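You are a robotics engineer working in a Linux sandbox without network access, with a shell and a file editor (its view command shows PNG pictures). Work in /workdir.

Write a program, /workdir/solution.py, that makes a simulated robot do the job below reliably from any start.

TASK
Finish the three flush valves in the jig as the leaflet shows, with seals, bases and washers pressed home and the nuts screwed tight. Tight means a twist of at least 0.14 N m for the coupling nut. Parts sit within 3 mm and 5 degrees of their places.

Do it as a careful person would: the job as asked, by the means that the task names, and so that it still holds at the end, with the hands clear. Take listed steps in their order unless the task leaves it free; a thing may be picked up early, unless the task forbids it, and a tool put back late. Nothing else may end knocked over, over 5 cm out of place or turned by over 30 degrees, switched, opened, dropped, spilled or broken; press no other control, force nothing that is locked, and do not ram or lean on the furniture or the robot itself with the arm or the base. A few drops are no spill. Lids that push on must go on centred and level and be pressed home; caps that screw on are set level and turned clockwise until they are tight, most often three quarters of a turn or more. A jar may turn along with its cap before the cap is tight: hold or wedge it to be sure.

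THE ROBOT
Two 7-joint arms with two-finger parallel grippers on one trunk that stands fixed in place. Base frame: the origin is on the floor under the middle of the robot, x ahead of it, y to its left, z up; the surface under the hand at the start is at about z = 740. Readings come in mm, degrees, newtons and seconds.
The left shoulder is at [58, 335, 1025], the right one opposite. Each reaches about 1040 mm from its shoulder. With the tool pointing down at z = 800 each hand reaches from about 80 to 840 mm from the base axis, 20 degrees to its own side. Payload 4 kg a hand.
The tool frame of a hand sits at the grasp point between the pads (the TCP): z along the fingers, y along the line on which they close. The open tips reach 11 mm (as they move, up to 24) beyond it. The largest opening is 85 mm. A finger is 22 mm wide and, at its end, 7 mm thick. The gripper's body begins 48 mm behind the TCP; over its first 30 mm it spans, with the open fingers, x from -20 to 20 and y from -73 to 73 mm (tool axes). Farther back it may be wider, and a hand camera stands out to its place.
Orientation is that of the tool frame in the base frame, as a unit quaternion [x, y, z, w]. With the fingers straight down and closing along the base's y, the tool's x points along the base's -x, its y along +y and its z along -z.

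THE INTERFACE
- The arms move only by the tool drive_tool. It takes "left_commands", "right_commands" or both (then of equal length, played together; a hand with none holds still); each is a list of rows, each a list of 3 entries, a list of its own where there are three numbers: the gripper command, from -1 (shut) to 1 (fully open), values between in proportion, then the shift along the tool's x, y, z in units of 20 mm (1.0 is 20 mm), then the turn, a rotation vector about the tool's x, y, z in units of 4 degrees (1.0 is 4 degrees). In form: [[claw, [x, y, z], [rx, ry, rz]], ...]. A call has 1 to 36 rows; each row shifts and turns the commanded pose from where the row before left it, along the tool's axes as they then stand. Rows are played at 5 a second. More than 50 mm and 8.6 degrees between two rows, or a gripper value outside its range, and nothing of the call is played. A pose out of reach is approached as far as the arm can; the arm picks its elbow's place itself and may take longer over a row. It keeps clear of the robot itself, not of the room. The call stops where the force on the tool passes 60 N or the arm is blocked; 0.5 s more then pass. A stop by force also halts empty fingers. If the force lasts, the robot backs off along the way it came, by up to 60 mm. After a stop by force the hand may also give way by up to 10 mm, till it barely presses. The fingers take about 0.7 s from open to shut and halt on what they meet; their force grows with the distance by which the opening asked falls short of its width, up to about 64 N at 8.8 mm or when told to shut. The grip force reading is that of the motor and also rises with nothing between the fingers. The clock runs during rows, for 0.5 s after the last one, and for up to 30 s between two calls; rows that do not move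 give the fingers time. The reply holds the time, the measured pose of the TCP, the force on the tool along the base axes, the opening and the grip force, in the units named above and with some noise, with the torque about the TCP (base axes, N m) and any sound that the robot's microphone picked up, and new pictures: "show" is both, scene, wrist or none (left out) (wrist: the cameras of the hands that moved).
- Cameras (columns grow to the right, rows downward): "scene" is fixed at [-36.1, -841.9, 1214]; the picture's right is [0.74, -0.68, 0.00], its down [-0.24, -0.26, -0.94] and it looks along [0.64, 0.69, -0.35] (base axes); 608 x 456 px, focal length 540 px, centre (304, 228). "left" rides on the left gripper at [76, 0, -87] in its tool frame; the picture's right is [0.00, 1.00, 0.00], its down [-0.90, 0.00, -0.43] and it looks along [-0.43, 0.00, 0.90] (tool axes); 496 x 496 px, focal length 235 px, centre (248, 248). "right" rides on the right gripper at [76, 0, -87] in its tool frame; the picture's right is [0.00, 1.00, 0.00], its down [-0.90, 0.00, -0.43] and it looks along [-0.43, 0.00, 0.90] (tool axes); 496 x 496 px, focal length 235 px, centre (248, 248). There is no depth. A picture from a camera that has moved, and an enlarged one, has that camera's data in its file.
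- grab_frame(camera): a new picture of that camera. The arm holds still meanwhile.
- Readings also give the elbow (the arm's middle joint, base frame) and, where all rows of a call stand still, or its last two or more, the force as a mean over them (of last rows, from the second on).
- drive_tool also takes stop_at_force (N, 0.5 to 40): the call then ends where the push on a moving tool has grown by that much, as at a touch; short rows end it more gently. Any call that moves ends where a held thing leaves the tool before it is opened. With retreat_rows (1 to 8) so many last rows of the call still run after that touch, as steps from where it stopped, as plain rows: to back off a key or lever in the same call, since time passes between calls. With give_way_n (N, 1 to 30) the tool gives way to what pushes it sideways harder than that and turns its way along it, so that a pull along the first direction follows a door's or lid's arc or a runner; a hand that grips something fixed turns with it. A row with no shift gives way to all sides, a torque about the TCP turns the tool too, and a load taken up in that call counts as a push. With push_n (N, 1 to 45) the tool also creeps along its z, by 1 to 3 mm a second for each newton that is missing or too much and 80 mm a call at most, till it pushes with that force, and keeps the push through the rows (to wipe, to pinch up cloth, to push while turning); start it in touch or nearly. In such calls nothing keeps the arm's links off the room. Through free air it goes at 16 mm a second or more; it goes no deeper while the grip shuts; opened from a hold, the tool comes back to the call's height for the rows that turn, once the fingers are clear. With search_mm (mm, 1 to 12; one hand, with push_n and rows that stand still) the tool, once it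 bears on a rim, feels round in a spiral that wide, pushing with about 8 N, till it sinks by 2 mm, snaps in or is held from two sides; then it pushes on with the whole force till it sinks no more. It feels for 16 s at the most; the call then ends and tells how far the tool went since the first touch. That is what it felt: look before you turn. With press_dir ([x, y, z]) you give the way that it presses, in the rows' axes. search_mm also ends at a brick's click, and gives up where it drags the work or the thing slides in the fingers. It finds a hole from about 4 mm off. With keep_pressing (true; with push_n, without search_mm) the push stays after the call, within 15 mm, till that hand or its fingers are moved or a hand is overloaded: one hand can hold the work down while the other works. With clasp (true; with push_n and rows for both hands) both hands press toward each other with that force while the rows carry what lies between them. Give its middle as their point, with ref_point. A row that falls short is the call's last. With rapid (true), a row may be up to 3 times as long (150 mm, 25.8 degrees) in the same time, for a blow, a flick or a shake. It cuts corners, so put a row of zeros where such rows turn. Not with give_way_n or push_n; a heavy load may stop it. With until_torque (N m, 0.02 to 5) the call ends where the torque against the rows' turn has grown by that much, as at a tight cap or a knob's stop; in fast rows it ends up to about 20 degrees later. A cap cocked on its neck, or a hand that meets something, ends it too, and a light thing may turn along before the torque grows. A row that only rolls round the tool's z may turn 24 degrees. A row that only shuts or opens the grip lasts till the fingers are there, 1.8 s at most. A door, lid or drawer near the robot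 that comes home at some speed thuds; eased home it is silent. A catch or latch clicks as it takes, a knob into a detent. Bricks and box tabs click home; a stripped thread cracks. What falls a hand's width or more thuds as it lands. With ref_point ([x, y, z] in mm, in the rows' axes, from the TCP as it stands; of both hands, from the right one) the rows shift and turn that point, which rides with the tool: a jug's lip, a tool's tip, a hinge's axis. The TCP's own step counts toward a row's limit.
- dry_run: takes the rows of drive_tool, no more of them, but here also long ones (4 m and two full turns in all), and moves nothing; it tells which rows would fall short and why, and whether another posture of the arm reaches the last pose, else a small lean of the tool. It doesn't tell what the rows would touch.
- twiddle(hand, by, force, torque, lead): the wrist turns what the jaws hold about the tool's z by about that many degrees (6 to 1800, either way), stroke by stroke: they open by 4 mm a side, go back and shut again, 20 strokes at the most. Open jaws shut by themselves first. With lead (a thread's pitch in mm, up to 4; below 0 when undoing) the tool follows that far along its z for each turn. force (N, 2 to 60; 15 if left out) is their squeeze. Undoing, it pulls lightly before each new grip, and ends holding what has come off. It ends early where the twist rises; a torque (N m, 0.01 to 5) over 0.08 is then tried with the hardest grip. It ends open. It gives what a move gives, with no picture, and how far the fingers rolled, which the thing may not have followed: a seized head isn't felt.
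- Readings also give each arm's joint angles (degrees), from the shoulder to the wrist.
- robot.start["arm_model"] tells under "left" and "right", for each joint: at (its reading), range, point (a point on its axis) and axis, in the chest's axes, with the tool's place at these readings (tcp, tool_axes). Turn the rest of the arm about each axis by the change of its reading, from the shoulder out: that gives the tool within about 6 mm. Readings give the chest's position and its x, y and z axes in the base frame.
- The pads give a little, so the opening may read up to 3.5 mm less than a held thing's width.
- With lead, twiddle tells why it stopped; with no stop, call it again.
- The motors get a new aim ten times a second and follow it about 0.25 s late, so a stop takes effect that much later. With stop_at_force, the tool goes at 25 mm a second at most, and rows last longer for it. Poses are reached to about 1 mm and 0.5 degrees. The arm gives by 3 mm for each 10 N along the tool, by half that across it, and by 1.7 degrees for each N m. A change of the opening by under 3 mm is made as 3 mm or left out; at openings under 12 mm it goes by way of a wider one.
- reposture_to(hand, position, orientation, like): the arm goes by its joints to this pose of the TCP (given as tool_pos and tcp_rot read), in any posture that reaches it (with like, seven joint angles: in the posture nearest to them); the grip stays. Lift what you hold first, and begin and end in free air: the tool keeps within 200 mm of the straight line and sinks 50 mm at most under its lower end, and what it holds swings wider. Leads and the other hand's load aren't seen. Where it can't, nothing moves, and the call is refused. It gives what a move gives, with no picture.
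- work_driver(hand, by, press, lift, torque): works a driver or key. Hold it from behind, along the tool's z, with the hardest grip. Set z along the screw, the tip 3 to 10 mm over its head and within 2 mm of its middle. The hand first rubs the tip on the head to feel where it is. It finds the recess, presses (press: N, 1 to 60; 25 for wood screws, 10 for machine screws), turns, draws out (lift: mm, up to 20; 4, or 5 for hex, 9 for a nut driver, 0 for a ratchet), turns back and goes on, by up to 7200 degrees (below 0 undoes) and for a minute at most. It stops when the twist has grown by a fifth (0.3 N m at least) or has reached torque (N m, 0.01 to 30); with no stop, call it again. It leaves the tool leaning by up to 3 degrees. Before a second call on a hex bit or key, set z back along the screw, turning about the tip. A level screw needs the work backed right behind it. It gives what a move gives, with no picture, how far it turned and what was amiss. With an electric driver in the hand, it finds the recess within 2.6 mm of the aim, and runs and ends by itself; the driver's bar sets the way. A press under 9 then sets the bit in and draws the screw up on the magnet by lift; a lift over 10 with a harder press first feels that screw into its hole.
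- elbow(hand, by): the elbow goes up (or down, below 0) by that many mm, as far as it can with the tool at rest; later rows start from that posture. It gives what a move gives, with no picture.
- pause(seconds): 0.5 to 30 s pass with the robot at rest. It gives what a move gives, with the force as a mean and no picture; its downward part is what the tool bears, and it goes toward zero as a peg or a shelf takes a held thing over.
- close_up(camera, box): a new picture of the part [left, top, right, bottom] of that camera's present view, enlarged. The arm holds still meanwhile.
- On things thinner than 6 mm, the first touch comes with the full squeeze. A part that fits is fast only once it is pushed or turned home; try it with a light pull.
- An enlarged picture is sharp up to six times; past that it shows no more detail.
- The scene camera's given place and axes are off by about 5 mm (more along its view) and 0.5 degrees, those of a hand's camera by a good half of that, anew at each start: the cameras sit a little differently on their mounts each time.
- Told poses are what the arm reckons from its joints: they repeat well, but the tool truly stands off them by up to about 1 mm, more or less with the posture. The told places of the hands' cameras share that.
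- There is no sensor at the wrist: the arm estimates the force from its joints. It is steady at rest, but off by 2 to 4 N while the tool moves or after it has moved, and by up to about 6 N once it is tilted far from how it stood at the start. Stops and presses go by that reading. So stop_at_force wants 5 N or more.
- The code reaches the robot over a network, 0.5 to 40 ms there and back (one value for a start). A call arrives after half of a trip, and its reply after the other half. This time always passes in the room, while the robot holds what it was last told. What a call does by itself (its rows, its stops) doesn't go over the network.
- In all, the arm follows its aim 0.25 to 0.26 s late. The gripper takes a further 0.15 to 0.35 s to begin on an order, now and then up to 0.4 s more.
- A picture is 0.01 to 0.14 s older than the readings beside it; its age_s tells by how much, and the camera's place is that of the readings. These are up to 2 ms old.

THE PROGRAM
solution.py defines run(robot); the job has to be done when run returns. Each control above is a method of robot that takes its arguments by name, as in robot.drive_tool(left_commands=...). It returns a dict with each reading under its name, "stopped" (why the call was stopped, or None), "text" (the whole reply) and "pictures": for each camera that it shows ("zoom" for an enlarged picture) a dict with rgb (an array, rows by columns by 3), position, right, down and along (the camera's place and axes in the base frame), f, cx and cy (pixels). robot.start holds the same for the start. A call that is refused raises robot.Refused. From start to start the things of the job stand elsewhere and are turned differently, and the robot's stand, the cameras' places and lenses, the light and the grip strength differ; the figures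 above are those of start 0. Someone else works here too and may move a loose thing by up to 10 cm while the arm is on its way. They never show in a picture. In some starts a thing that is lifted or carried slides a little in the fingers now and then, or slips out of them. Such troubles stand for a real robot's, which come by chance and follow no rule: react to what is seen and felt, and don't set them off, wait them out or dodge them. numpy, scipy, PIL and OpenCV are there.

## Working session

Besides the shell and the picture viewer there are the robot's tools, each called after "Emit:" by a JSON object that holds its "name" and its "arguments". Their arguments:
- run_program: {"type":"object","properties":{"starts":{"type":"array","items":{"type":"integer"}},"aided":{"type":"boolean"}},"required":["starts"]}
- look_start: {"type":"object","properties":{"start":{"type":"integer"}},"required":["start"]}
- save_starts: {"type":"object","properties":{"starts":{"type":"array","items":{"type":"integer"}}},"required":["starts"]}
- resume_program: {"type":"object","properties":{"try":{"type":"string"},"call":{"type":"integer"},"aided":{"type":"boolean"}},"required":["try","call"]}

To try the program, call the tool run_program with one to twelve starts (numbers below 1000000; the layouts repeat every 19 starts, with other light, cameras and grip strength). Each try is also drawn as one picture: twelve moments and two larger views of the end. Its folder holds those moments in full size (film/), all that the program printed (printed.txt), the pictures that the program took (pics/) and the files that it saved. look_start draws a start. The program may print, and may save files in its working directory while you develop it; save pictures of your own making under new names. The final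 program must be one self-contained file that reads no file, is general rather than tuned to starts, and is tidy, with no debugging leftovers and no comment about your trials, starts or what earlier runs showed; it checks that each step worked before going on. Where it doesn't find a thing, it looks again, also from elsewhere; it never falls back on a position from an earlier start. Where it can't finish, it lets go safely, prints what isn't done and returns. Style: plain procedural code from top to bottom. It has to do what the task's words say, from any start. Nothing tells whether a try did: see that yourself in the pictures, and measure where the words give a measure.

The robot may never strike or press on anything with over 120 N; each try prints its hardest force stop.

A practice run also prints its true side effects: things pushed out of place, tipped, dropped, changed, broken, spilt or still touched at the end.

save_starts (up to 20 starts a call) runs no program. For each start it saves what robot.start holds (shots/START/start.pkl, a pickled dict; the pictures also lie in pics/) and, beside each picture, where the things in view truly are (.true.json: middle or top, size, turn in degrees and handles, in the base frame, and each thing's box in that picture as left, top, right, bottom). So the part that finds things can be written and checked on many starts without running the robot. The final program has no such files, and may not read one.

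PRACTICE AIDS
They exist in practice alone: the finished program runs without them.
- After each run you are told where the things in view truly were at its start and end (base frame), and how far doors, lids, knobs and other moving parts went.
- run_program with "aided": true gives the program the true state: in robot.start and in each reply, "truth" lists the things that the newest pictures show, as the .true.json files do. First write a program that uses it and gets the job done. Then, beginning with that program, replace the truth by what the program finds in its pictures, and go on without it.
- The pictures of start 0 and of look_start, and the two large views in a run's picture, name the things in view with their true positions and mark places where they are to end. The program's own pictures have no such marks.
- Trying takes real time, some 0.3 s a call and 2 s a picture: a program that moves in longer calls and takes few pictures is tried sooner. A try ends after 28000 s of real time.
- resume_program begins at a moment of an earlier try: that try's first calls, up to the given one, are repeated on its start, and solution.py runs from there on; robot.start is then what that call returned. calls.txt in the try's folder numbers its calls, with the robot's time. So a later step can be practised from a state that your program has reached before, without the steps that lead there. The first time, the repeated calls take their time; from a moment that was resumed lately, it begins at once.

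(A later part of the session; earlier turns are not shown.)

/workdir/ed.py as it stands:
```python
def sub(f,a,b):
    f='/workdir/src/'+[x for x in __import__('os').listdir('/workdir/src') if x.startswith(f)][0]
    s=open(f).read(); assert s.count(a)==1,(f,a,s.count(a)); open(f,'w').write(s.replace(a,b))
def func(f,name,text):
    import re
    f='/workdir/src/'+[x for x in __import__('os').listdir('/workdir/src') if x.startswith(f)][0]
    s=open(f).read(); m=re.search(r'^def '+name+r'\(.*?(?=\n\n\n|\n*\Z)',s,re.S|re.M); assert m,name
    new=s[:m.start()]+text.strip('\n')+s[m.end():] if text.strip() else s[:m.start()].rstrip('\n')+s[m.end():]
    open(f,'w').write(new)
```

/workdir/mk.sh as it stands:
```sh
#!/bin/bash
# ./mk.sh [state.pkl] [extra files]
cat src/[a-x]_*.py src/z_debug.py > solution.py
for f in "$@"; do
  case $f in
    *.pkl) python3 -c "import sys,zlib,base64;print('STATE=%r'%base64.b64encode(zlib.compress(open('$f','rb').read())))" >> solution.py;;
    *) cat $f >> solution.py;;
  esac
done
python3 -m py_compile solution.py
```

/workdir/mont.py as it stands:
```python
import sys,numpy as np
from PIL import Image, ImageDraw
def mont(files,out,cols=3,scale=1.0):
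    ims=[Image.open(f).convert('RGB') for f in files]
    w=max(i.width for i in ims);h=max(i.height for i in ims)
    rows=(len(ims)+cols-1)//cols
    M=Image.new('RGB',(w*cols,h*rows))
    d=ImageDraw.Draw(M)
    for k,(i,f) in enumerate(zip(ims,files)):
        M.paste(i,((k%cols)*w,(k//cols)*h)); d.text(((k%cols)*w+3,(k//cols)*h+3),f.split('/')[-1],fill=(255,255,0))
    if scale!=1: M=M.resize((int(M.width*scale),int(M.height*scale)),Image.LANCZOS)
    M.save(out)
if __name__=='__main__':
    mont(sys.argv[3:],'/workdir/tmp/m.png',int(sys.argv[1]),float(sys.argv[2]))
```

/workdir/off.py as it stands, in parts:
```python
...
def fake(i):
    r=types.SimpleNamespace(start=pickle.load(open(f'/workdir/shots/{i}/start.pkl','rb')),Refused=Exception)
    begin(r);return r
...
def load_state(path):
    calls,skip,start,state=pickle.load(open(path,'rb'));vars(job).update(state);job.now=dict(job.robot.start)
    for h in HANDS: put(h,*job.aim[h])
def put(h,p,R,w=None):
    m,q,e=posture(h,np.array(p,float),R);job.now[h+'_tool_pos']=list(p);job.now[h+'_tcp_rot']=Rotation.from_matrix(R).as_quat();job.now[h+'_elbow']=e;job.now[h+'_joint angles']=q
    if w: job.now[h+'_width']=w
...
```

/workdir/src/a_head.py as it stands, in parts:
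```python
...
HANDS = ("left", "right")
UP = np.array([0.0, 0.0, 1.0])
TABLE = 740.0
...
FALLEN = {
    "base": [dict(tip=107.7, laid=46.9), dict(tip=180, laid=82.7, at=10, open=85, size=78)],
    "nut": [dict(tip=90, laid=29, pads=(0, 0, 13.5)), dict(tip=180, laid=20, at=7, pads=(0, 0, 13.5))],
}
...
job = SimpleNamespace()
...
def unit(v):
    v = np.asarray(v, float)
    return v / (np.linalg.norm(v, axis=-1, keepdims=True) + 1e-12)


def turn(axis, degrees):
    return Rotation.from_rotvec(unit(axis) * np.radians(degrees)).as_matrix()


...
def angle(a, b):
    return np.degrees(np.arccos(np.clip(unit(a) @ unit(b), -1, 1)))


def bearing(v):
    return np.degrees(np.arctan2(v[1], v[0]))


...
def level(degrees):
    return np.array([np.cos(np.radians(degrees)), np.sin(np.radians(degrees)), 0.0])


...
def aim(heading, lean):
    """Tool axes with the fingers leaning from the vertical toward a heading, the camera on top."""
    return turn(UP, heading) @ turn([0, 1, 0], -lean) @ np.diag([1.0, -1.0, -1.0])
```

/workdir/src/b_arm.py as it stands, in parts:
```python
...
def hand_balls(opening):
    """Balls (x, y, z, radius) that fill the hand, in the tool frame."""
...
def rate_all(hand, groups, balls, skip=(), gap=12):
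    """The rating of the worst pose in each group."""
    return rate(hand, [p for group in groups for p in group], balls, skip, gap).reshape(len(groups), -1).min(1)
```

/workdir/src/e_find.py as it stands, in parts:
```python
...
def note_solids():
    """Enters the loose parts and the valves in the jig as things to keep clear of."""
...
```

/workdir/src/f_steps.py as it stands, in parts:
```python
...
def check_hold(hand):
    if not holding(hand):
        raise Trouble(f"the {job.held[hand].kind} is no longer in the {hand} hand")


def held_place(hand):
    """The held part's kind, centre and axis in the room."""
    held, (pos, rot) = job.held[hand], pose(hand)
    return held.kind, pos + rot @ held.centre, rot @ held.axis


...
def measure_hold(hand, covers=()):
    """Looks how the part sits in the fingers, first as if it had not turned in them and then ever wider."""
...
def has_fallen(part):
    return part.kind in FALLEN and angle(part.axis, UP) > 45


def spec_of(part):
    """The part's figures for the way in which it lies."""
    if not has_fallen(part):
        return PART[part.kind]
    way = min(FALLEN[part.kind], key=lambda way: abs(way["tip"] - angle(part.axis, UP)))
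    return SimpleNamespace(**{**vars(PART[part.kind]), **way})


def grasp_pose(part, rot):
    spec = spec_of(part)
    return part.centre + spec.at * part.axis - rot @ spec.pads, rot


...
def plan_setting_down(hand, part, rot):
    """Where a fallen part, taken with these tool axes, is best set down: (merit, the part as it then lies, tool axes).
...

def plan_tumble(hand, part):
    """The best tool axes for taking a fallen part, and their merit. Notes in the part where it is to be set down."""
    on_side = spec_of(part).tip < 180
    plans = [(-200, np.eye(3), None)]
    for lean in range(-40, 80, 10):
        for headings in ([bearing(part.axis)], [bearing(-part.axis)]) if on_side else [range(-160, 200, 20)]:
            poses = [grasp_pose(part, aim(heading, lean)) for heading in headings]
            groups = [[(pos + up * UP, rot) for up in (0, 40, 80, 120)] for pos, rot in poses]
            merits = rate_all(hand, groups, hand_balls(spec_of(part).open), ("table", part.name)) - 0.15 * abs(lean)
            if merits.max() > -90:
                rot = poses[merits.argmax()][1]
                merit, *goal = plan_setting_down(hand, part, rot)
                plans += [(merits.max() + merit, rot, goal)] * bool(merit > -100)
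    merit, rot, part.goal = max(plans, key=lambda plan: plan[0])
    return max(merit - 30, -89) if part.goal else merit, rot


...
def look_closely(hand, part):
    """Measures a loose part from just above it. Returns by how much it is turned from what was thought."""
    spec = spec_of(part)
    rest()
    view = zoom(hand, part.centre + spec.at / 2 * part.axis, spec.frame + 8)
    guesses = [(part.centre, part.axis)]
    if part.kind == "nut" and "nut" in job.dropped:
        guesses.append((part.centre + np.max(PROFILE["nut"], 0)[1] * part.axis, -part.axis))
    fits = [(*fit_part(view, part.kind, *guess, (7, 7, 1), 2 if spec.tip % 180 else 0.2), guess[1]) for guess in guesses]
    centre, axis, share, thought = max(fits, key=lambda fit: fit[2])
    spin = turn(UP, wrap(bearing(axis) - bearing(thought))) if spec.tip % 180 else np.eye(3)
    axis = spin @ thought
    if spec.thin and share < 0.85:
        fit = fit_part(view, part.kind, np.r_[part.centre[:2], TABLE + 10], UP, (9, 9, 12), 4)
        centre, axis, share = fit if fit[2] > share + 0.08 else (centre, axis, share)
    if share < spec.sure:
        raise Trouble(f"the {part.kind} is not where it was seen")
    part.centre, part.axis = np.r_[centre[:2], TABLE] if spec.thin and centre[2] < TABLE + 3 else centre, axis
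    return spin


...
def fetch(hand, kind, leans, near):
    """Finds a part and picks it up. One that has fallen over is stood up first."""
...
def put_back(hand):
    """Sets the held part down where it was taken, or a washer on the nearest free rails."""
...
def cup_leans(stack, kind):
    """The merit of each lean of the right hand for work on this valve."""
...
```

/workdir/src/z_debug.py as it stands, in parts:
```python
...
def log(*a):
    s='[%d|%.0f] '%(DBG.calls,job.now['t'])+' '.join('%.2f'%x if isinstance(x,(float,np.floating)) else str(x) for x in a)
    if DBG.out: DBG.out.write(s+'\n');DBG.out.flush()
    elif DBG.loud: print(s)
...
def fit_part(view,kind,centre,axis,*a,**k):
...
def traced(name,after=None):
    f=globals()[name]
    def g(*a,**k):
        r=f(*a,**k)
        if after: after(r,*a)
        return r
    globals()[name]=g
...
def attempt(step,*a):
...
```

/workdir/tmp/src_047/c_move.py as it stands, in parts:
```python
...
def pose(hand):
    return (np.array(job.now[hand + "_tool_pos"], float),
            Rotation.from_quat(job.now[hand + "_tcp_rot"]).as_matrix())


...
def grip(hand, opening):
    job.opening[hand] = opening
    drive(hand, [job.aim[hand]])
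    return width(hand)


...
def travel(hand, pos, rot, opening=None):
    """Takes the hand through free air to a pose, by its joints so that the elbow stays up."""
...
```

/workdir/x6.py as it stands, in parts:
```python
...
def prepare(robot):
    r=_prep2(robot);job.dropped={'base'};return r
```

```bash
cd /workdir && ls runs | sed 's/_start.*//' | sort | uniq -c | awk '$1>3{printf "%s:%s ",$2,$1}'; echo; for d in runs/0{3[0-9],4[0-7]}_start*; do grep -H -E "held thing left|TROUBLE.*no longer" $d/log.txt 2>/dev/null | sed 's/runs\///; s/log.txt//' | cut -c1-130; done | head -70
```

```text
025:6 035:4 036:12 038:12 042:8 043:12 047:12 049:12 
032_start1/:[529|895]    >> drive_tool stopped in row 2 (right hand): the held thing left the tool F [-9.3, -1.6, 8.1] 
035_start9/:[408|683]    >> drive_tool stopped in row 1 (right hand): the held thing left the tool F [0.6, -0.4, 3.5] 
035_start9/:[448|750]    >> drive_tool stopped in row 1 (right hand): the held thing left the tool F [-0.3, -0.1, 2.8] 
036_start1/:[363|640]    >> drive_tool stopped in row 1 (right hand): the held thing left the tool F [-0.2, 1.6, 1.8] 
036_start1/:[401|703]    >> drive_tool stopped in row 1 (right hand): the held thing left the tool F [-0.6, 0.7, 2.5] 
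036_start11/:[372|654]    >> drive_tool head pan, tilt: [-6.9, 53.3] | stopped in row 1 (right hand): the held thing left the tool
036_start11/:[412|716]    >> drive_tool head pan, tilt: [-6.9, 53.3] | stopped in row 1 (right hand): the held thing left the tool
036_start11/:[450|774]    >> drive_tool head pan, tilt: [-6.9, 53.3] | stopped in row 1 (right hand): the held thing left the tool
036_start12/:[386|667]    >> drive_tool stopped in row 1 (right hand): the held thing left the tool F [1.5, 1.0, 0.5] 
036_start14/:[349|645] TROUBLE the washer is no longer in the right hand
036_start14/:[384|699]    >> drive_tool stopped in row 1 (right hand): the held thing left the tool F [1.6, -1.0, 3.5] 
036_start14/:[423|768]    >> drive_tool stopped in row 1 (right hand): the held thing left the tool F [-0.8, 1.1, 0.0] 
036_start15/:[391|638]    >> drive_tool stopped in row 1 (right hand): the held thing left the tool F [2.7, -0.1, 2.2] 
036_start15/:[432|698]    >> drive_tool stopped in row 1 (right hand): the held thing left the tool F [1.7, 0.7, 3.6] 
036_start15/:[469|755]    >> drive_tool stopped in row 1 (right hand): the held thing left the tool F [-0.4, -0.7, 3.6] 
036_start2/:[396|655]    >> drive_tool stopped in row 1 (right hand): the held thing left the tool F [0.5, 1.4, 0.1] 
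036_start3/:[384|674]    >> drive_tool stopped in row 1 (right hand): the held thing left the tool F [-2.9, -1.0, 2.3] 
036_start3/:[433|752]    >> drive_tool stopped in row 1 (right hand): the held thing left the tool F [-2.0, 0.2, 2.7] 
036_start7/:[351|615]    >> drive_tool stopped in row 1 (right hand): the held thing left the tool F [2.1, -0.1, 0.7] 
036_start7/:[375|653]    >> drive_tool stopped in row 1 (right hand): the held thing left the tool F [1.3, -0.2, 0.7] 
036_start7/:[455|777]    >> drive_tool stopped in row 1 (right hand): the held thing left the tool F [1.4, 0.3, 0.7] 
036_start8/:[412|698]    >> drive_tool stopped in row 1 (right hand): the held thing left the tool F [2.2, 1.3, 1.9] 
037_start10/:[393|688]    >> drive_tool stopped in row 1 (right hand): the held thing left the tool F [0.1, 0.8, 2.0] 
038_start13/:[430|731]    >> drive_tool stopped in row 1 (right hand): the held thing left the tool F [0.0, -1.5, 0.6] 
038_start13/:[455|769]    >> drive_tool stopped in row 1 (right hand): the held thing left the tool F [1.2, -1.3, 0.1] 
038_start16/:[416|700]    >> drive_tool stopped in row 1 (right hand): the held thing left the tool F [1.5, 0.4, 1.6] 
038_start17/:[483|839]    >> drive_tool stopped in row 1 (right hand): the held thing left the tool F [-0.5, -1.4, 0.1] 
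038_start18/:[454|770]    >> drive_tool stopped in row 1 (right hand): the held thing left the tool F [0.1, -0.3, -0.8] 
038_start23/:[385|658]    >> drive_tool stopped in row 1 (right hand): the held thing left the tool F [0.9, -0.4, -1.6] 
038_start25/:[383|647]    >> drive_tool stops so far: 1 | stopped in row 1 (right hand): the held thing left the tool F [-0.5, -1.
038_start25/:[402|674]    >> drive_tool stops so far: 1 | stopped in row 1 (right hand): the held thing left the tool F [-0.7, -3.
038_start25/:[466|773]    >> drive_tool stops so far: 1 | stopped in row 1 (right hand): the held thing left the tool F [0.8, -1.8
038_start27/:[365|621]    >> drive_tool stopped in row 1 (right hand): the held thing left the tool F [0.0, -0.2, 2.3] 
038_start27/:[405|682]    >> drive_tool stopped in row 1 (right hand): the held thing left the tool F [0.8, -1.1, -1.2] 
038_start28/:[369|641]    >> drive_tool stopped in row 1 (right hand): the held thing left the tool F [0.1, -0.9, -0.8] 
038_start41/:[361|642]    >> drive_tool stopped in row 1 (right hand): the held thing left the tool F [-0.3, -0.3, 1.3] 
038_start41/:[400|705]    >> drive_tool stopped in row 1 (right hand): the held thing left the tool F [1.1, -0.1, 0.4] 
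038_start41/:[438|764]    >> drive_tool stopped in row 1 (right hand): the held thing left the tool F [0.1, 0.5, 2.3] 
038_start42/:[423|707]    >> drive_tool stopped in row 1 (right hand): the held thing left the tool F [-1.2, -0.6, 1.9] 
042_start20/:[184|376] TROUBLE the seal is no longer in the right hand 
042_start20/:[233|474]    >> drive_tool heard: thud, thud | stopped in row 5 (right hand): the held thing left the tool F [-1.1, -
042_start21/:[188|369] TROUBLE the seal is no longer in the right hand 
042_start21/:[398|685]    >> drive_tool stopped in row 1 (right hand): the held thing left the tool F [-2.1, 0.2, -2.1] 
042_start21/:[435|733]    >> drive_tool stopped in row 1 (right hand): the held thing left the tool F [-1.4, -0.6, -2.0] 
042_start21/:[757|1292]    >> drive_tool stopped in row 1 (right hand): the held thing left the tool F [-1.5, -2.0, 1.1] 
042_start22/:[186|386] TROUBLE the seal is no longer in the right hand 
042_start22/:[252|518] TROUBLE the seal is no longer in the right hand 
042_start22/:[322|646]    >> drive_tool stopped in row 1 (right hand): the held thing left the tool F [-0.2, 0.3, 0.1] 
042_start22/:[345|671]    >> drive_tool stopped in row 1 (right hand): the held thing left the tool F [-0.3, 0.4, -1.5] 
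042_start22/:[367|695]    >> drive_tool stopped in row 1 (right hand): the held thing left the tool F [-0.7, 0.0, -1.2] 
042_start24/:[190|403] TROUBLE the seal is no longer in the right hand 
042_start24/:[245|505]    >> drive_tool heard: thud | stopped in row 1 (right hand): the held thing left the tool F [-0.8, 0.6, -1
042_start24/:[295|614] TROUBLE the seal is no longer in the right hand 
042_start24/:[332|692] TROUBLE the seal is no longer in the right hand 
042_start24/:[370|781] TROUBLE the seal is no longer in the right hand 
042_start24/:[407|856]    >> drive_tool stopped in row 3 (right hand): the held thing left the tool F [-0.2, -0.5, -0.7] 
042_start24/:[408|859] TROUBLE the seal is no longer in the right hand 
042_start24/:[446|937] TROUBLE the seal is no longer in the right hand 
042_start24/:[484|1032] TROUBLE the seal is no longer in the right hand 
042_start24/:[521|1108]    >> drive_tool stopped in row 3 (right hand): the held thing left the tool F [-0.6, 1.1, -0.5] 
042_start24/:[522|1111] TROUBLE the seal is no longer in the right hand 
042_start26/:[194|401] TROUBLE the seal is no longer in the right hand 
042_start26/:[239|484] TROUBLE the seal is no longer in the right hand 
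042_start26/:[269|549] TROUBLE the seal is no longer in the right hand 
042_start26/:[304|640] TROUBLE the seal is no longer in the right hand 
042_start26/:[338|724] TROUBLE the seal is no longer in the right hand 
042_start26/:[367|787] TROUBLE the seal is no longer in the right hand 
042_start26/:[397|857] TROUBLE the seal is no longer in the right hand 
042_start26/:[431|943] TROUBLE the seal is no longer in the right hand 
042_start28/:[188|370] TROUBLE the seal is no longer in the right hand 
```

```bash
cd /workdir && for d in runs/0{36,38,43,47}_start*; do grep -H -E "held thing left|TROUBLE|thud" $d/log.txt 2>/dev/null | grep -v "row 1 " | sed 's/runs\///; s/log.txt//' | cut -c1-130 | head -3; done | head -60; cat holds.py; python3 holds.py 047 | tail -20
```

```text
036_start10/:[323|580] TROUBLE the base is not where it was seen
036_start10/:[370|653]    >> reposture_to heard: thud F  
036_start10/:[374|664] TROUBLE the washer cannot be made out in the right hand
036_start11/:[275|510] TROUBLE the base is not where it was seen
036_start12/:[311|561] TROUBLE the base is not where it was seen
036_start12/:[368|645] TROUBLE the washer does not go onto the left valve
036_start14/:[349|645] TROUBLE the washer is no longer in the right hand
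036_start3/:[416|728] TROUBLE the washer does not go onto the middle valve
036_start4/:[262|462] TROUBLE the base cannot be made out in the right hand
036_start4/:[265|466] TROUBLE the base cannot be made out in the right hand
036_start4/:[268|470] TROUBLE the base cannot be made out in the right hand
036_start8/:[698|1222] TROUBLE the right arm cannot go where it has to
036_start8/:[698|1222] TROUBLE the right arm cannot go where it has to
036_start8/:[698|1222] TROUBLE the right arm cannot go where it has to
038_start17/:[243|469] TROUBLE the base is not where it was seen
038_start17/:[364|649] TROUBLE the washer cannot be made out in the right hand
038_start25/:[402|674] TROUBLE the right hand was stopped short
038_start28/:[680|1252] TROUBLE the nut on the middle valve does not get tight
038_start28/:[772|1470] TROUBLE the nut on the middle valve does not get tight
038_start28/:[864|1686] TROUBLE the nut on the middle valve does not get tight
038_start40/:[278|512] TROUBLE the base is not where it was seen
038_start40/:[365|639] TROUBLE the washer cannot be made out in the right hand
038_start42/:[473|786] TROUBLE the nut is not where it was seen
043_start100/:[94|222] TROUBLE the valve does not go down into its cup 
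043_start100/:[95|223] TROUBLE the left hand was stopped on its way 
043_start104/:[725|1328] TROUBLE the nut on the middle valve does not get tight 
043_start104/:[818|1552] TROUBLE the nut on the middle valve does not get tight 
043_start104/:[911|1779] TROUBLE the nut on the middle valve does not get tight 
043_start108/:[341|617]    >> drive_tool heard: thud F [-0.3, -0.3, -0.4] 
043_start108/:[346|631] TROUBLE the washer cannot be made out in the right hand 
043_start109/:[406|762] TROUBLE the washer cannot be made out in the right hand 
043_start109/:[467|870] TROUBLE the washer cannot be made out in the right hand 
043_start110/:[357|621] TROUBLE the washer cannot be made out in the right hand 
043_start111/:[250|476]    >> reposture_to heard: thud | stopped (right hand): the held thing left the tool F  
043_start111/:[250|477] TROUBLE the right hand was stopped on its way 
043_start111/:[363|653] TROUBLE no base can be found within reach 
047_start113/:[326|586]    >> drive_tool stopped in row 4 (right hand): the held thing left the tool F [-0.9, 1.4, -2.6] 
047_start113/:[326|587] TROUBLE the base is no longer in the right hand 
047_start113/:[366|662] TROUBLE no base can be found within reach 
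047_start114/:[274|476] TROUBLE the base does not go onto the left valve 
047_start118/:[249|455] TROUBLE the base is not where it was seen 
047_start122/:[591|1022] TROUBLE the nut is not where it was seen 
import re,sys,glob,numpy as np
for d in sorted(glob.glob(f'runs/{sys.argv[1]}_*'),key=lambda p:int(p.split('start')[1])):
    L=open(d+'/log.txt').read().split('\n');out=[]
    for i,l in enumerate(L):
        if re.search(r'\] hold \[',l):
            j=i-1
            m=re.search(r'fit (hanging valve|\w+) .*moved \[(.*?)\] axis \[(.*?)\] share (\S+).*?(tilt (\d+))?( yaw|$)',L[j])
            if not m: continue
            mv=np.array(m[2].split(),float);ax=np.array(m[3].split(),float)
            if np.linalg.norm(mv)>3.3 or np.linalg.norm(ax)>5 or (m[6] and int(m[6])>2): out.append('%s@%s %s ax%.0f t%s'%(m[1][-6:],l[1:l.index('|')],np.round(mv).astype(int),np.linalg.norm(ax),m[6]))
    print(d[5:],'; '.join(out))
047_start112 washer@419 [-3 -1  3] ax4 tNone
047_start113  valve@90 [-2 -1  3] ax1 tNone
047_start114 base@277 [ 0  0 -5] ax0 tNone
047_start115 base@265 [-1 -2 -6] ax0 tNone
047_start116 
047_start117 
047_start118 
047_start119 
047_start120 
047_start121 
047_start122 
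047_start123 
```

```bash
cd /workdir && python3 holds.py 043; for s in 2 3 14 6; do echo "-- $s"; grep -B3 "TROUBLE the base is not" runs/049_start$s/log.txt | cut -c1-150; done;  for s in 0 4 7 9; do echo "-- $s"; grep -B3 -m2 "TROUBLE the nut is not wh" runs/049_start$s/log.txt | cut -c1-150; done
```

```text
043_start100 
043_start101 washer@399 [-3 -1  4] ax1 tNone
043_start102 
043_start103 nut@486 [0 2 5] ax0 tNone
043_start104 
043_start105 
043_start106 
043_start107 washer@360 [-3 -2  3] ax0 tNone; nut@498 [ 0 -1  4] ax2 tNone
043_start108 
043_start109 
043_start110 
043_start111 
-- 2
[265|556]   plan base 1 -72 hd -146 ln -40 [ 553.1 -509.9  786.6] [-0.7 -0.6 -0.3] hd 40 ln -40
[266|568] travel r [ 862.2 -464.1  817.9] hd -146 ln -40 aim- [0. 0. 0.] F [-0.8, 1.4, 0.0] w 70.40 ff 0.10 q [-24, 69, -9, 42, -31, 49, -105]
[268|569] fit base [ 818.  -495.5  787.9] moved [ 0.9 -0.   0.6] axis [45.  30.8] share 0.48 o26 
[268|569] TROUBLE the base is not where it was seen 
-- 3
[254|556]   plan base 2 0 hd 20 ln 25
[256|567] travel r [620.7 -63.6 852.7] hd 130 ln 25 aim- [0. 0. 0.] F [-2.2, -0.5, -0.2] w 70.30 ff 0.20 q [6, 62, -23, 47, -3, 81, 111]
[258|568] fit base [615.4 -68.3 740.6] moved [-3.1 -7.1  0.6] axis [ 0. -0.] share 0.12 o30 
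[258|568] TROUBLE the base is not where it was seen 
--
[534|1210]   plan base 2 -19 hd 0 ln 25
[535|1221] travel r [ 848.1 -166.7  852.4] hd -0 ln 25 aim- [0. 0. 0.] F [-4.2, -1.2, 1.7] w 70.30 ff 0.00 q [10, 63, -10, 42, 18, 51, -22]
[537|1222] fit base [ 855.3 -163.   740.6] moved [4.9 4.  0.6] axis [-0.1 -0.1] share 0.26 o53 
[537|1222] TROUBLE the base is not where it was seen 
-- 14
[264|554]   plan base 0 -49 hd -63 ln 50 [ 556.7 -488.9  739.6] [ 0. -0.  1.] hd -140 ln -58
[266|570] travel r [ 511.8 -605.5  817.2] hd -63 ln 50 aim- [0. 0. 0.] F [1.5, -1.2, 0.5] w 70.30 ff 0.00 q [-37, 52, -38, 124, 117, 70, -152]
[268|571] fit base [ 547.9 -667.6  788. ] moved [ 7.  -5.   0.9] axis [-25.6  48.3] share 0.26 o29 
[268|571] TROUBLE the base is not where it was seen 
--
[484|1110]   plan base 0 -56 hd -55 ln 40 [ 517.3 -331.4  739.6] [0. 0. 1.] hd -100 ln -68
[486|1126] travel r [ 506.5 -609.5  819. ] hd -55 ln 40 aim- [0. 0. 0.] F [1.9, -1.1, 0.2] w 70.70 ff 0.10 q [-31, 39, -16, 124, 120, 35, -147]
[488|1127] fit base [ 548.5 -664.2  790.6] moved [ 5.7 -3.6  2.2] axis [-30.9  44.8] share 0.37 o49 
[488|1127] TROUBLE the base is not where it was seen 
-- 6
[382|816] grip 70 r [ 492.7 -354.5  962.1] hd -10 ln 20 aim- [-0.3 -0.2  0. ] F [1.2, 2.9, 0.5] w 70.40 ff 0.00 q [-31, 13, -35, 115, 19, 35, -26]
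[383|820] travel r [ 548.8 -363.2  852.2] hd -10 ln 25 aim- [0. 0. 0.] F [0.8, 2.4, 0.4] w 70.40 ff 0.10 q [-26, 32, -34, 119, 73, 22, -77]
[385|821] fit base [ 547.8 -364.1  740.6] moved [-3.2 -0.5  0.6] axis [-0.  -0.1] share 0.05 o37 
[385|821] TROUBLE the base is not where it was seen 
-- 0
[209|415] travel r [ 456.4 -641.6  825.6] hd -89 ln -30 aim- [0. 0. 0.] F [-1.1, 0.4, 0.6] w 78.50 ff 0.10 q [-54, 56, -9, 66, -11, 80, -37]
[211|416] fit nut [ 463.  -626.6  769.1] moved [ 6.4 -4.9 -0.1] axis [  0.4 -57.3] share 0.10 o28 
[211|416] fit nut [ 460.3 -645.5  769.3] moved [ 3.6 -3.8  0. ] axis [-0.6 57.3] share 0.06 o29 
[211|416] TROUBLE the nut is not where it was seen 
-- 4
[291|596] travel r [ 559.  -306.2  808. ] hd 50 ln 25 aim- [0.1 0.1 0.1] F [-1.8, -0.7, 1.3] w 77.90 ff 0.00 q [-1, 38, 13, 111, -61, 34, 114]
[293|598] fit nut [ 556.5 -302.5  739.4] moved [-5.   0.8 -0.6] axis [0. 0.] share 0.09 o28 
[293|598] fit nut [ 555.1 -307.6  760.5] moved [-6.4 -4.2  0.5] axis [-0. -0.] share 0.05 o29 
[293|598] TROUBLE the nut is not where it was seen 
-- 7
[359|781] travel r [ 508.5 -406.6  808.9] hd -170 ln 25 aim- [0. 0. 0.] F [1.9, 1.8, -0.3] w 78.10 ff 0.00 q [8, 54, 27, 76, -12, 77, -151]
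[361|782] fit nut [ 505.4 -407.4  739.9] moved [ 0.8  0.2 -0.1] axis [ 0.1 -0. ] share 0.33 o32 
[361|782] fit nut [ 503.4 -407.7  761.1] moved [-1.2 -0.1  1.1] axis [0. 0.] share 0.31 o33 
[361|782] TROUBLE the nut is not where it was seen 
--
[365|797] travel r [ 508.  -407.7  808.5] hd -170 ln 25 aim- [0. 0. 0.] F [1.5, 0.8, 2.0] w 78.10 ff 0.10 q [7, 53, 25, 76, -11, 76, -152]
[367|798] fit nut [ 505.6 -407.2  739.8] moved [ 1.3  1.  -0.2] axis [ 0.1 -0. ] share 0.33 o34 
[367|798] fit nut [ 502.8 -407.7  762.4] moved [-1.4  0.5  2.4] axis [ 0.1 -0. ] share 0.24 o35 
[367|798] TROUBLE the nut is not where it was seen 
-- 9
[362|778] travel r [488.3 -56.  807.6] hd 90 ln 35 aim- [0. 0. 0.] F [1.1, -0.7, 0.8] w 78.70 ff 0.10 q [2, 44, -14, 107, -51, 31, 122]
[364|779] fit nut [488.3 -50.6 741.3] moved [-0.3 -0.2  1.3] axis [-0.  -0.1] share 0.42 o37 
[364|779] fit nut [488.4 -49.3 761. ] moved [-0.2  1.   1. ] axis [ 0.  -0.1] share 0.26 o38 
[364|779] TROUBLE the nut is not where it was seen 
--
[370|803] travel r [487.5 -55.3 808. ] hd 90 ln 35 aim- [0. 0. 0.] F [2.1, -0.4, 0.6] w 78.70 ff 0.10 q [2, 43, -15, 107, -51, 31, 122]
[372|804] fit nut [488.2 -50.6 741. ] moved [ 0.3 -0.5  1.1] axis [-0.  -0.1] share 0.45 o39 
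[372|804] fit nut [488.3 -49.5 760.2] moved [0.4 0.6 0.2] axis [-0.  -0.1] share 0.25 o40 
[372|804] TROUBLE the nut is not where it was seen 
```

```bash
cd /workdir && python3 mont.py 4 0.55 runs/049_start2/o026* runs/049_start3/o030* runs/049_start3/o053* runs/049_start14/o029* runs/049_start6/o037* runs/049_start0/o028* runs/049_start7/o032* runs/049_start9/o037*; cat src/d_see.py | sed -n 60,243p
```

```text
    return np.vstack([e[0] for e in edges]), np.vstack([e[1] for e in edges])


def hidden_by(kind, centre, axis, points, eye, shrink=0.5):
    """Which of the points a round part hides from the eye."""
    profile = np.array(PROFILE[kind], float)
    low = profile[:, 1].min() - 4
    body = np.zeros((int(4 * (np.ptp(profile[:, 1]) + 8)), int(4 * (profile[:, 0].max() + 4))), np.uint8)
    cv2.fillPoly(body, [np.round(4 * (profile - [0, low])).astype(np.int32)], 1)
    kernel = np.ones((1 + int(8 * abs(shrink)),) * 2, np.uint8)
    body = cv2.erode(body, kernel) if shrink > 0 else cv2.dilate(body, kernel)
    frame = axes_about(axis)
    points, eye = (points - centre) @ frame, (eye - centre) @ frame
    rays = points[:, None] + unit(eye - points)[:, None] * np.arange(2.0, 200)[:, None]
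    rows = np.clip(4 * (rays[..., 2] - low) + 0.5, 0, body.shape[0] - 1).astype(int)
    columns = np.clip(4 * np.hypot(rays[..., 0], rays[..., 1]) + 0.5, 0, body.shape[1] - 1).astype(int)
    return body[rows, columns].any(1)


def hidden_by_hand(view, points):
    pos, rot = view.tool
    balls = hand_balls(view.opening)
    balls = balls[balls[:, 2] > -90]
    centres, rays = pos + balls[:, :3] @ rot.T - view.eye, points - view.eye
    depth = np.linalg.norm(rays, axis=1)
    along = unit(rays) @ centres.T
    off = np.sqrt(np.maximum((centres ** 2).sum(1) - along ** 2, 0))
    return ((off < balls[:, 3] + 3) & (along < depth[:, None]) & (along > 0)).any(1)


def contour(kind, centre, axis, eye, step=2.0, creases=True):
    """Points and tangents of the edges that a round part shows to the eye."""
    profile, frame = np.array(PROFILE[kind], float), axes_about(axis)
    sides = np.roll(profile, -1, 0) - profile
    normals = unit(sides[:, ::-1] * [1, -1])
    x, y, height = (eye - centre) @ frame
    out, toward = np.hypot(x, y) + 1e-6, np.arctan2(y, x)
    edges = []
    for i, (r, h) in enumerate(profile):
        if r > 0:
            points, tangents = arc([0, 0, h], r, count=max(12, int(6.3 * r / step)))
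            lit = [n[0] * (points[:, :2] @ [x, y] / r - r) + n[1] * (height - h) > 0 for n in (normals[i - 1], normals[i])]
            seen = (lit[0] != lit[1]) | (lit[0] & lit[1] & (creases and normals[i - 1] @ normals[i] < 0.3))
            edges.append((points[seen], tangents[seen]))
        if abs(normals[i, 0]) > 0.05 and 2 * r + sides[i, 0] > 0:
            grazing = (r - normals[i, 1] * (height - h) / normals[i, 0]) / out
            for t in toward + np.array([1, -1]) * np.arccos(grazing) if abs(grazing) < 1 else ():
                a, b = ([q * np.cos(t), q * np.sin(t), z] for q, z in (profile[i], profile[i] + sides[i]))
                edges.append(line(a, b, max(1, int(np.linalg.norm(sides[i]) / step))))
    points, tangents = joined(edges)
    points, tangents = centre + points @ frame.T, tangents @ frame.T
    seen = ~hidden_by(kind, centre, axis, points, eye)
    return points[seen], tangents[seen]


def edge_profiles(view, points, tangents, offsets):
    """How strong an edge lies at each offset (pixels) across each model edge."""
    at = project(view, points)
    along = unit(project(view, points + 0.1 * tangents) - at)
    across = along[:, ::-1] * [1, -1]
    steps = np.r_[offsets[0] - 0.5, offsets, offsets[-1] + 0.5]
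    grid = at[:, None] + across[:, None] * steps[:, None]
    tones = sum(sample(view.tone, grid + k * along[:, None]) for k in (-1.5, 0, 1.5)) / 3
    return at, across, np.linalg.norm(tones[:, 2:] - tones[:, :-2], axis=2) * in_picture(view, at)[:, None]


def match_edges(view, points, tangents, reach):
    """For each model point the nearby edge in the picture: its place, normal and weight."""
    offsets = np.arange(-reach - 0.5, reach + 0.51, 0.5)
    at, across, strength = edge_profiles(view, points, tangents, offsets)
    peaks = (strength[:, 1:-1] >= strength[:, :-2]) & (strength[:, 1:-1] >= strength[:, 2:])
    merit = np.sqrt(strength[:, 1:-1]) * np.exp(-0.5 * (offsets[1:-1] / reach) ** 2) * peaks
    k, rows = merit.argmax(1) + 1, np.arange(len(points))
    a, b, c = (strength[rows, k + j] for j in (-1, 0, 1))
    found = offsets[k] + 0.5 * np.clip(0.5 * (a - c) / np.minimum(a - 2 * b + c, -1e-6), -1, 1)
    return at + across * found[:, None], across, np.clip((b - 2) / 10, 0, 1) * (merit.max(1) > 0)


def edge_merits(view, points, tangents, shifts):
    """For each of the given shifts of a model, how well it lays the model on the picture's edges."""
    jumps = project(view, points + shifts[:, None]) - project(view, points)
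    reach = np.ceil(np.linalg.norm(jumps, axis=2).max()) + 2
    _, across, strength = edge_profiles(view, points, tangents, np.arange(-reach, reach + 0.1, 0.5))
    strength = cv2.GaussianBlur(np.sqrt(np.clip(strength - 1.5, 0, 25)).astype(np.float32), (0, 1), 2.5)
    return strength[np.arange(len(points)), np.round(2 * ((jumps * across).sum(2) + reach)).astype(int)].mean(1)


def fit_edges(views, models, moved, spread, reaches, start=None):
    """Fits parameters x so that moved(x, points) lies on the edges in all views.

    spread is how far each parameter is expected to be from zero. Returns x and the share of
    the model that found its edge."""
    x = np.zeros(len(spread)) if start is None else np.array(start, float)
    for reach in reaches:
        matches = [match_edges(v, moved(x, p), moved(x, p + t) - moved(x, p), reach) for v, (p, t) in zip(views, models)]
        weights = np.concatenate([m[2] for m in matches])

        def misses(y):
            return np.concatenate([((project(v, moved(y, p)) - at) * across).sum(1)
                                   for v, (p, _), (at, across, _) in zip(views, models, matches)])

        for _ in range(3):
            trust = weights / np.sqrt(1 + (misses(x) / max(reach / 4, 0.6)) ** 2)
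            x = least_squares(lambda y: np.r_[misses(y) * trust, 2 * y / spread], x, method="lm", max_nfev=30).x
    return x, float(np.mean((abs(misses(x)) < 1.5) & (weights > 0.15)))


def grid(*extents):
    """All points of a grid, given as (half size, step) for each axis."""
    ticks = [np.arange(-int(half / step), int(half / step) + 1) * step for half, step in extents]
    return np.stack(np.meshgrid(*ticks, indexing="ij"), -1).reshape(-1, len(extents)).astype(float)


def fit_part(view, kind, centre, axis, slack=(4, 4, 2), lean=2.0, covers=(), heights=(-1000, 1000),
             frame=np.eye(3), tip=0, squash=0.0, tries=5):
    """Refines the place of a round part: (centre, axis, share of its outline that was found).

    slack is how far off it may be along the axes of frame, tip how far it may be tipped about the
    frame's y and lean how far otherwise. squash is by what share it is narrower along that y, covers
    are parts that may hide it, heights is the stretch of it that counts, and tries the number of
    first guesses that are followed up."""
    def visible(centre, axis):
        points, tangents = contour(kind, centre, axis, view.eye)
        points -= squash * np.outer((points - centre) @ frame[:, 1], frame[:, 1])
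        height = (points - centre) @ axis
        keep = in_picture(view, project(view, points)) & (height >= heights[0]) & (height <= heights[1])
        keep &= ~hidden_by_hand(view, points)
        for cover in covers:
            keep &= ~hidden_by(*cover, points, view.eye, -1.0)
        return points[keep], tangents[keep]

    def refine(centre, axis):
        def moved(x, points):
            spin = Rotation.from_rotvec(np.radians(axes_about(axis)[:, :2] @ x[3:])).as_matrix()
            return middle + (points - middle) @ spin.T + frame @ x[:3]

        for reaches in ((7, 5), (4, 3, 2.5)):
            model = visible(centre, axis)
            if len(model[0]) < 20:
                return centre, axis, 0.0
            middle = centre + axis * np.mean((model[0] - centre) @ axis)
            x, share = fit_edges([view], [model], moved, np.r_[np.clip(slack / 2, 0.02, 4), lean, lean], reaches)
            centre, axis = moved(x, centre), unit(moved(x, centre + axis) - moved(x, centre))
        return centre, axis, share

    centre, axis, slack = np.array(centre, float), unit(axis), np.array(slack, float)
    points, _ = visible(centre, axis)
    if len(points) < 20:
        return centre, axis, 0.0
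    height = np.mean((points - centre) @ axis)
    pivot, tips = centre + height * axis, grid((tip, 2.0))[:, 0]
    shifts = grid(*[(s, np.clip(s / 7, 0.6, 1.2)) for s in slack]) @ frame.T
    axes = [turn(frame[:, 1], degrees) @ axis for degrees in tips]
    merits = np.array([edge_merits(view, *visible(pivot - height * one, one), shifts) for one in axes])
    merits -= merits.max() * (0.002 * np.linalg.norm(shifts, axis=1) + 0.003 * abs(tips)[:, None])
    fits = []
    for _ in range(tries):
        i, j = np.unravel_index(merits.argmax(), merits.shape)
        fits.append(refine(pivot + shifts[j] - height * axes[i], axes[i]))
        merits[np.hypot(np.linalg.norm(shifts - shifts[j], axis=1), 0.3 * (tips - tips[i])[:, None]) < 3] = -1
        if fits[-1][2] > 0.88 or merits.max() < 0:
            break
    return max(fits, key=lambda fit: fit[2] - 0.005 * angle(fit[1], axis))


def calibrate(hand, picture):
    """Finds how the camera sits on its mount from the outline of the open gripper."""
    job.mount[hand] = np.zeros(3), np.eye(3)
    view = view_of(hand, picture)
    view.eye, view.axes = np.zeros(3), np.eye(3)
    points, tangents = joined([line(np.multiply(e[:3], side), np.multiply(e[3:], side), 10)
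                               for e in GRIPPER_EDGES for side in ([1, 1, 1], [1, -1, 1])])
    model = (points - CAMERA_PLACE) @ CAMERA_AXES, tangents @ CAMERA_AXES

    def moved(x, p):
        return (p - x[:3]) @ Rotation.from_rotvec(np.radians(x[3:])).as_matrix()

    shifts = grid((5.6, 0.7), (5.6, 0.7), (11, 1.0))
    start = -shifts[edge_merits(view, *model, shifts).argmax()]
    x, share = fit_edges([view], [model], moved, np.array([10, 10, 20, 1.2, 1.2, 1.2]), (6, 4, 3, 2), np.r_[start, 0, 0, 0])
    if share > 0.6:
        job.mount[hand] = x[:3], Rotation.from_rotvec(np.radians(x[3:])).as_matrix()
    return share > 0.6
```

View /workdir/tmp/m.png

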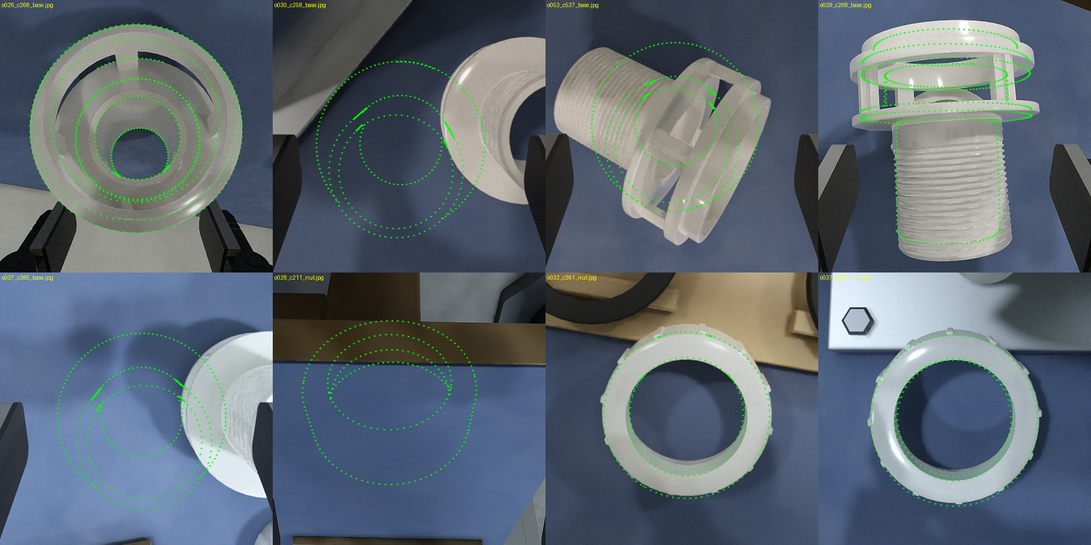

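```bash
cd /workdir && cat ed.py; python3 - <<'E'
from ed import *
sub('a_','''    "base": [dict(tip=107.7, laid=46.9), dict(tip=180, laid=82.7, at=10, open=85, size=78)],
    "nut": [dict(tip=90, laid=29, pads=(0, 0, 13.5)), dict(tip=180, laid=20, at=7, pads=(0, 0, 13.5))],''',
'''    "base": [dict(tip=107.7, laid=46.9, pads=(0, 0, 11), open=62, sure=0.4), dict(tip=180, laid=82.7, at=10, open=85, size=78)],
    "nut": [dict(tip=90, laid=29, pads=(0, 0, 13.5), sure=0.4), dict(tip=180, laid=20, at=7, pads=(0, 0, 13.5))],''')
func('f_','plan_tumble','''def plan_tumble(hand, part):
    """The best tool axes for taking a fallen part, and their merit. Notes in the part where it is to be set down."""
    spec, plans = spec_of(part), [(-200, np.eye(3), None)]
    for lean in range(-60, 80, 10):
        for heading in (bearing(part.axis), bearing(-part.axis))[:1 + (spec.tip < 180)]:
            rolls = np.arange(-35, 36, 7) if spec.tip < 180 else np.arange(-160, 200, 20)
            poses = [grasp_pose(part, turn(part.axis, roll) @ aim(heading, lean)) for roll in rolls]
            groups = [[(pos + up * UP, rot) for up in (0, 40, 80, 120)] for pos, rot in poses]
            merits = rate_all(hand, groups, hand_balls(spec.open), [part.name], 6) - 0.15 * abs(lean) - 0.2 * abs(rolls) * (spec.tip < 180)
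            if merits.max() > -90:
                rot = poses[merits.argmax()][1]
                merit, *goal = plan_setting_down(hand, part, rot)
                plans += [(merits.max() + merit, rot, goal)] * bool(merit > -100)
    merit, rot, part.goal = max(plans, key=lambda plan: plan[0])
    return max(merit - 30, -89) if part.goal else merit, rot
''')
sub('f_','''    if spec.thin and share < 0.85:
        fit = fit_part(view, part.kind, np.r_[part.centre[:2], TABLE + 10], UP, (9, 9, 12), 4)
''','''    if share < 0.85 and (spec.thin or part.kind in job.dropped):
        guess = (np.r_[part.centre[:2], TABLE + 10], UP) if spec.thin else (centre, axis)
        fit = fit_part(view, part.kind, *guess, (9, 9, 12), 4)
''')
E
cat > tmp/t2.py <<'E'
exec(open('off.py').read())
import time
fake(113%19);load_state('runs/047_start113/state_328.pkl');job.held={h:None for h in HANDS}
put('left',(430,440,1100),aim(0,18))
job.loose=[p for p in job.loose if p.kind!='base']
part=SimpleNamespace(kind='base');job.loose.append(part)
print([np.round(p.centre[:2]) for p in job.loose[:-1]])
for x in (450,600,750,850,920):
  row=[]
  for y in (-600,-430,-260,-90,80):
    s=''
    for b in (0,45,90,135,180,225,270,315):
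        part.axis=turn(UP,b)@turn([0,1,0],107.7)@UP;part.centre=np.array([x,y,786.9])-30*part.axis*[1,1,0];note_solids()
        m,r=plan_tumble('right',part)
        s+='.' if not part.goal else 'U' if part.goal[0].axis[2]>.9 else 's'
    row.append(s)
  print(x,row,flush=True)
E
time python3 tmp/t2.py
```

```text
def sub(f,a,b):
    f='/workdir/src/'+[x for x in __import__('os').listdir('/workdir/src') if x.startswith(f)][0]
    s=open(f).read(); assert s.count(a)==1,(f,a,s.count(a)); open(f,'w').write(s.replace(a,b))
def func(f,name,text):
    import re
    f='/workdir/src/'+[x for x in __import__('os').listdir('/workdir/src') if x.startswith(f)][0]
    s=open(f).read(); m=re.search(r'^def '+name+r'\(.*?(?=\n\n\n|\n*\Z)',s,re.S|re.M); assert m,name
    new=s[:m.start()]+text.strip('\n')+s[m.end():] if text.strip() else s[:m.start()].rstrip('\n')+s[m.end():]
    open(f,'w').write(new)
[array([ 683., -164.]), array([720., -17.]), array([ 467., -519.]), array([ 422., -389.]), array([ 426., -174.]), array([ 423., -282.])]
450 ['UUUsUUUs', 'UUUssUUU', 'UUUUsUUU', 'ssUUUsUs', 'ssUUUUUs']
600 ['sUUUUUUs', 'sUUUUUUs', 'sssUUUUU', 's......U', '........']
750 ['ssUUUUss', 'ssUUUUUs', 'ssUUUUUs', 'sssssUUs', 'sssssUUs']
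850 ['ssUUUUss', 'ssUUUUss', 'sssUUUUs', 'ssssUUUs', '.s..sUU.']
920 ['s..UUU.s', 'sssUUUss', 'sssUUUss', 'ss.sUUs.', '....UU..']
real	5m14.377s
user	5m13.869s
sys	0m0.133s
```

```bash
cd /workdir && cat > x5.py <<'E'
BAN=[]
_pg=plan_grasp
def plan_grasp(hand,part,leans):
    if any(np.linalg.norm((part.centre-b)[:2])<25 for b in BAN): return -200,np.eye(3)
    return _pg(hand,part,leans)
traced('pick_up',lambda r,h,p,R:log('PICKED',p.kind,p.centre,'tip %.0f to %.0f'%(angle(p.axis,UP),bearing(p.axis))))
def drop_test(kind,box_):
    rng=np.random.default_rng(int(abs(job.robot.start['right_tool_pos'][0]*10+job.stacks[0].cup['left'][1]*100))+box_['n'])
    stack=job.stacks[1]
    if not box_.get('dropped'): BAN[:]=[p.centre for p in job.loose if p.kind==kind and has_fallen(p)]
    if box_.get('dropped') and job.tries>4: log('TEST GIVEN UP');return
    if not job.held['right']:
        fetch('right',kind,cup_leans(stack,kind),box_.get('near',np.r_[rng.uniform(400,800),rng.uniform(-500,0),740]))
    if not box_.get('dropped'):
        BAN[:]=[p.centre for p in job.loose if p.kind==kind]
        p,R=pose('right');to=p+unit((stack.centre-p)*[1,1,0])*rng.uniform(0,100)+UP*rng.uniform(-50,30)
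        try: travel('right',to,turn(level(rng.uniform(0,360)),rng.uniform(20,50))@R)
        except Trouble: pass
        box_['dropped']=True;box_['near']=to*[1,1,0]+TABLE*UP
        o=job.opening['right'];log('FORCED DROP',kind,held_place('right')[1]);grip('right',85);grip('right',o)
        check_hold('right')
    measure_hold('right');put_back('right')
    log('TEST DONE',kind)
def _run(robot):
    views=prepare(robot)
    steps=[(explore,views)]+[(measure_cups,h) for h in HANDS[::-1]]+[(fit_valve,s) for s in job.stacks]+[(park,'left')]
    steps+=[(drop_test,k,{'n':n}) for n,k in enumerate(('base','nut','base','nut'))]
    for s in steps: attempt(*s)
    attempt(withdraw)
import builtins
def print(*a):
    if not str(a[0]).startswith('Trouble'): builtins.print(*a)
E
./mk.sh x5.py
```

```text
(no output)
```

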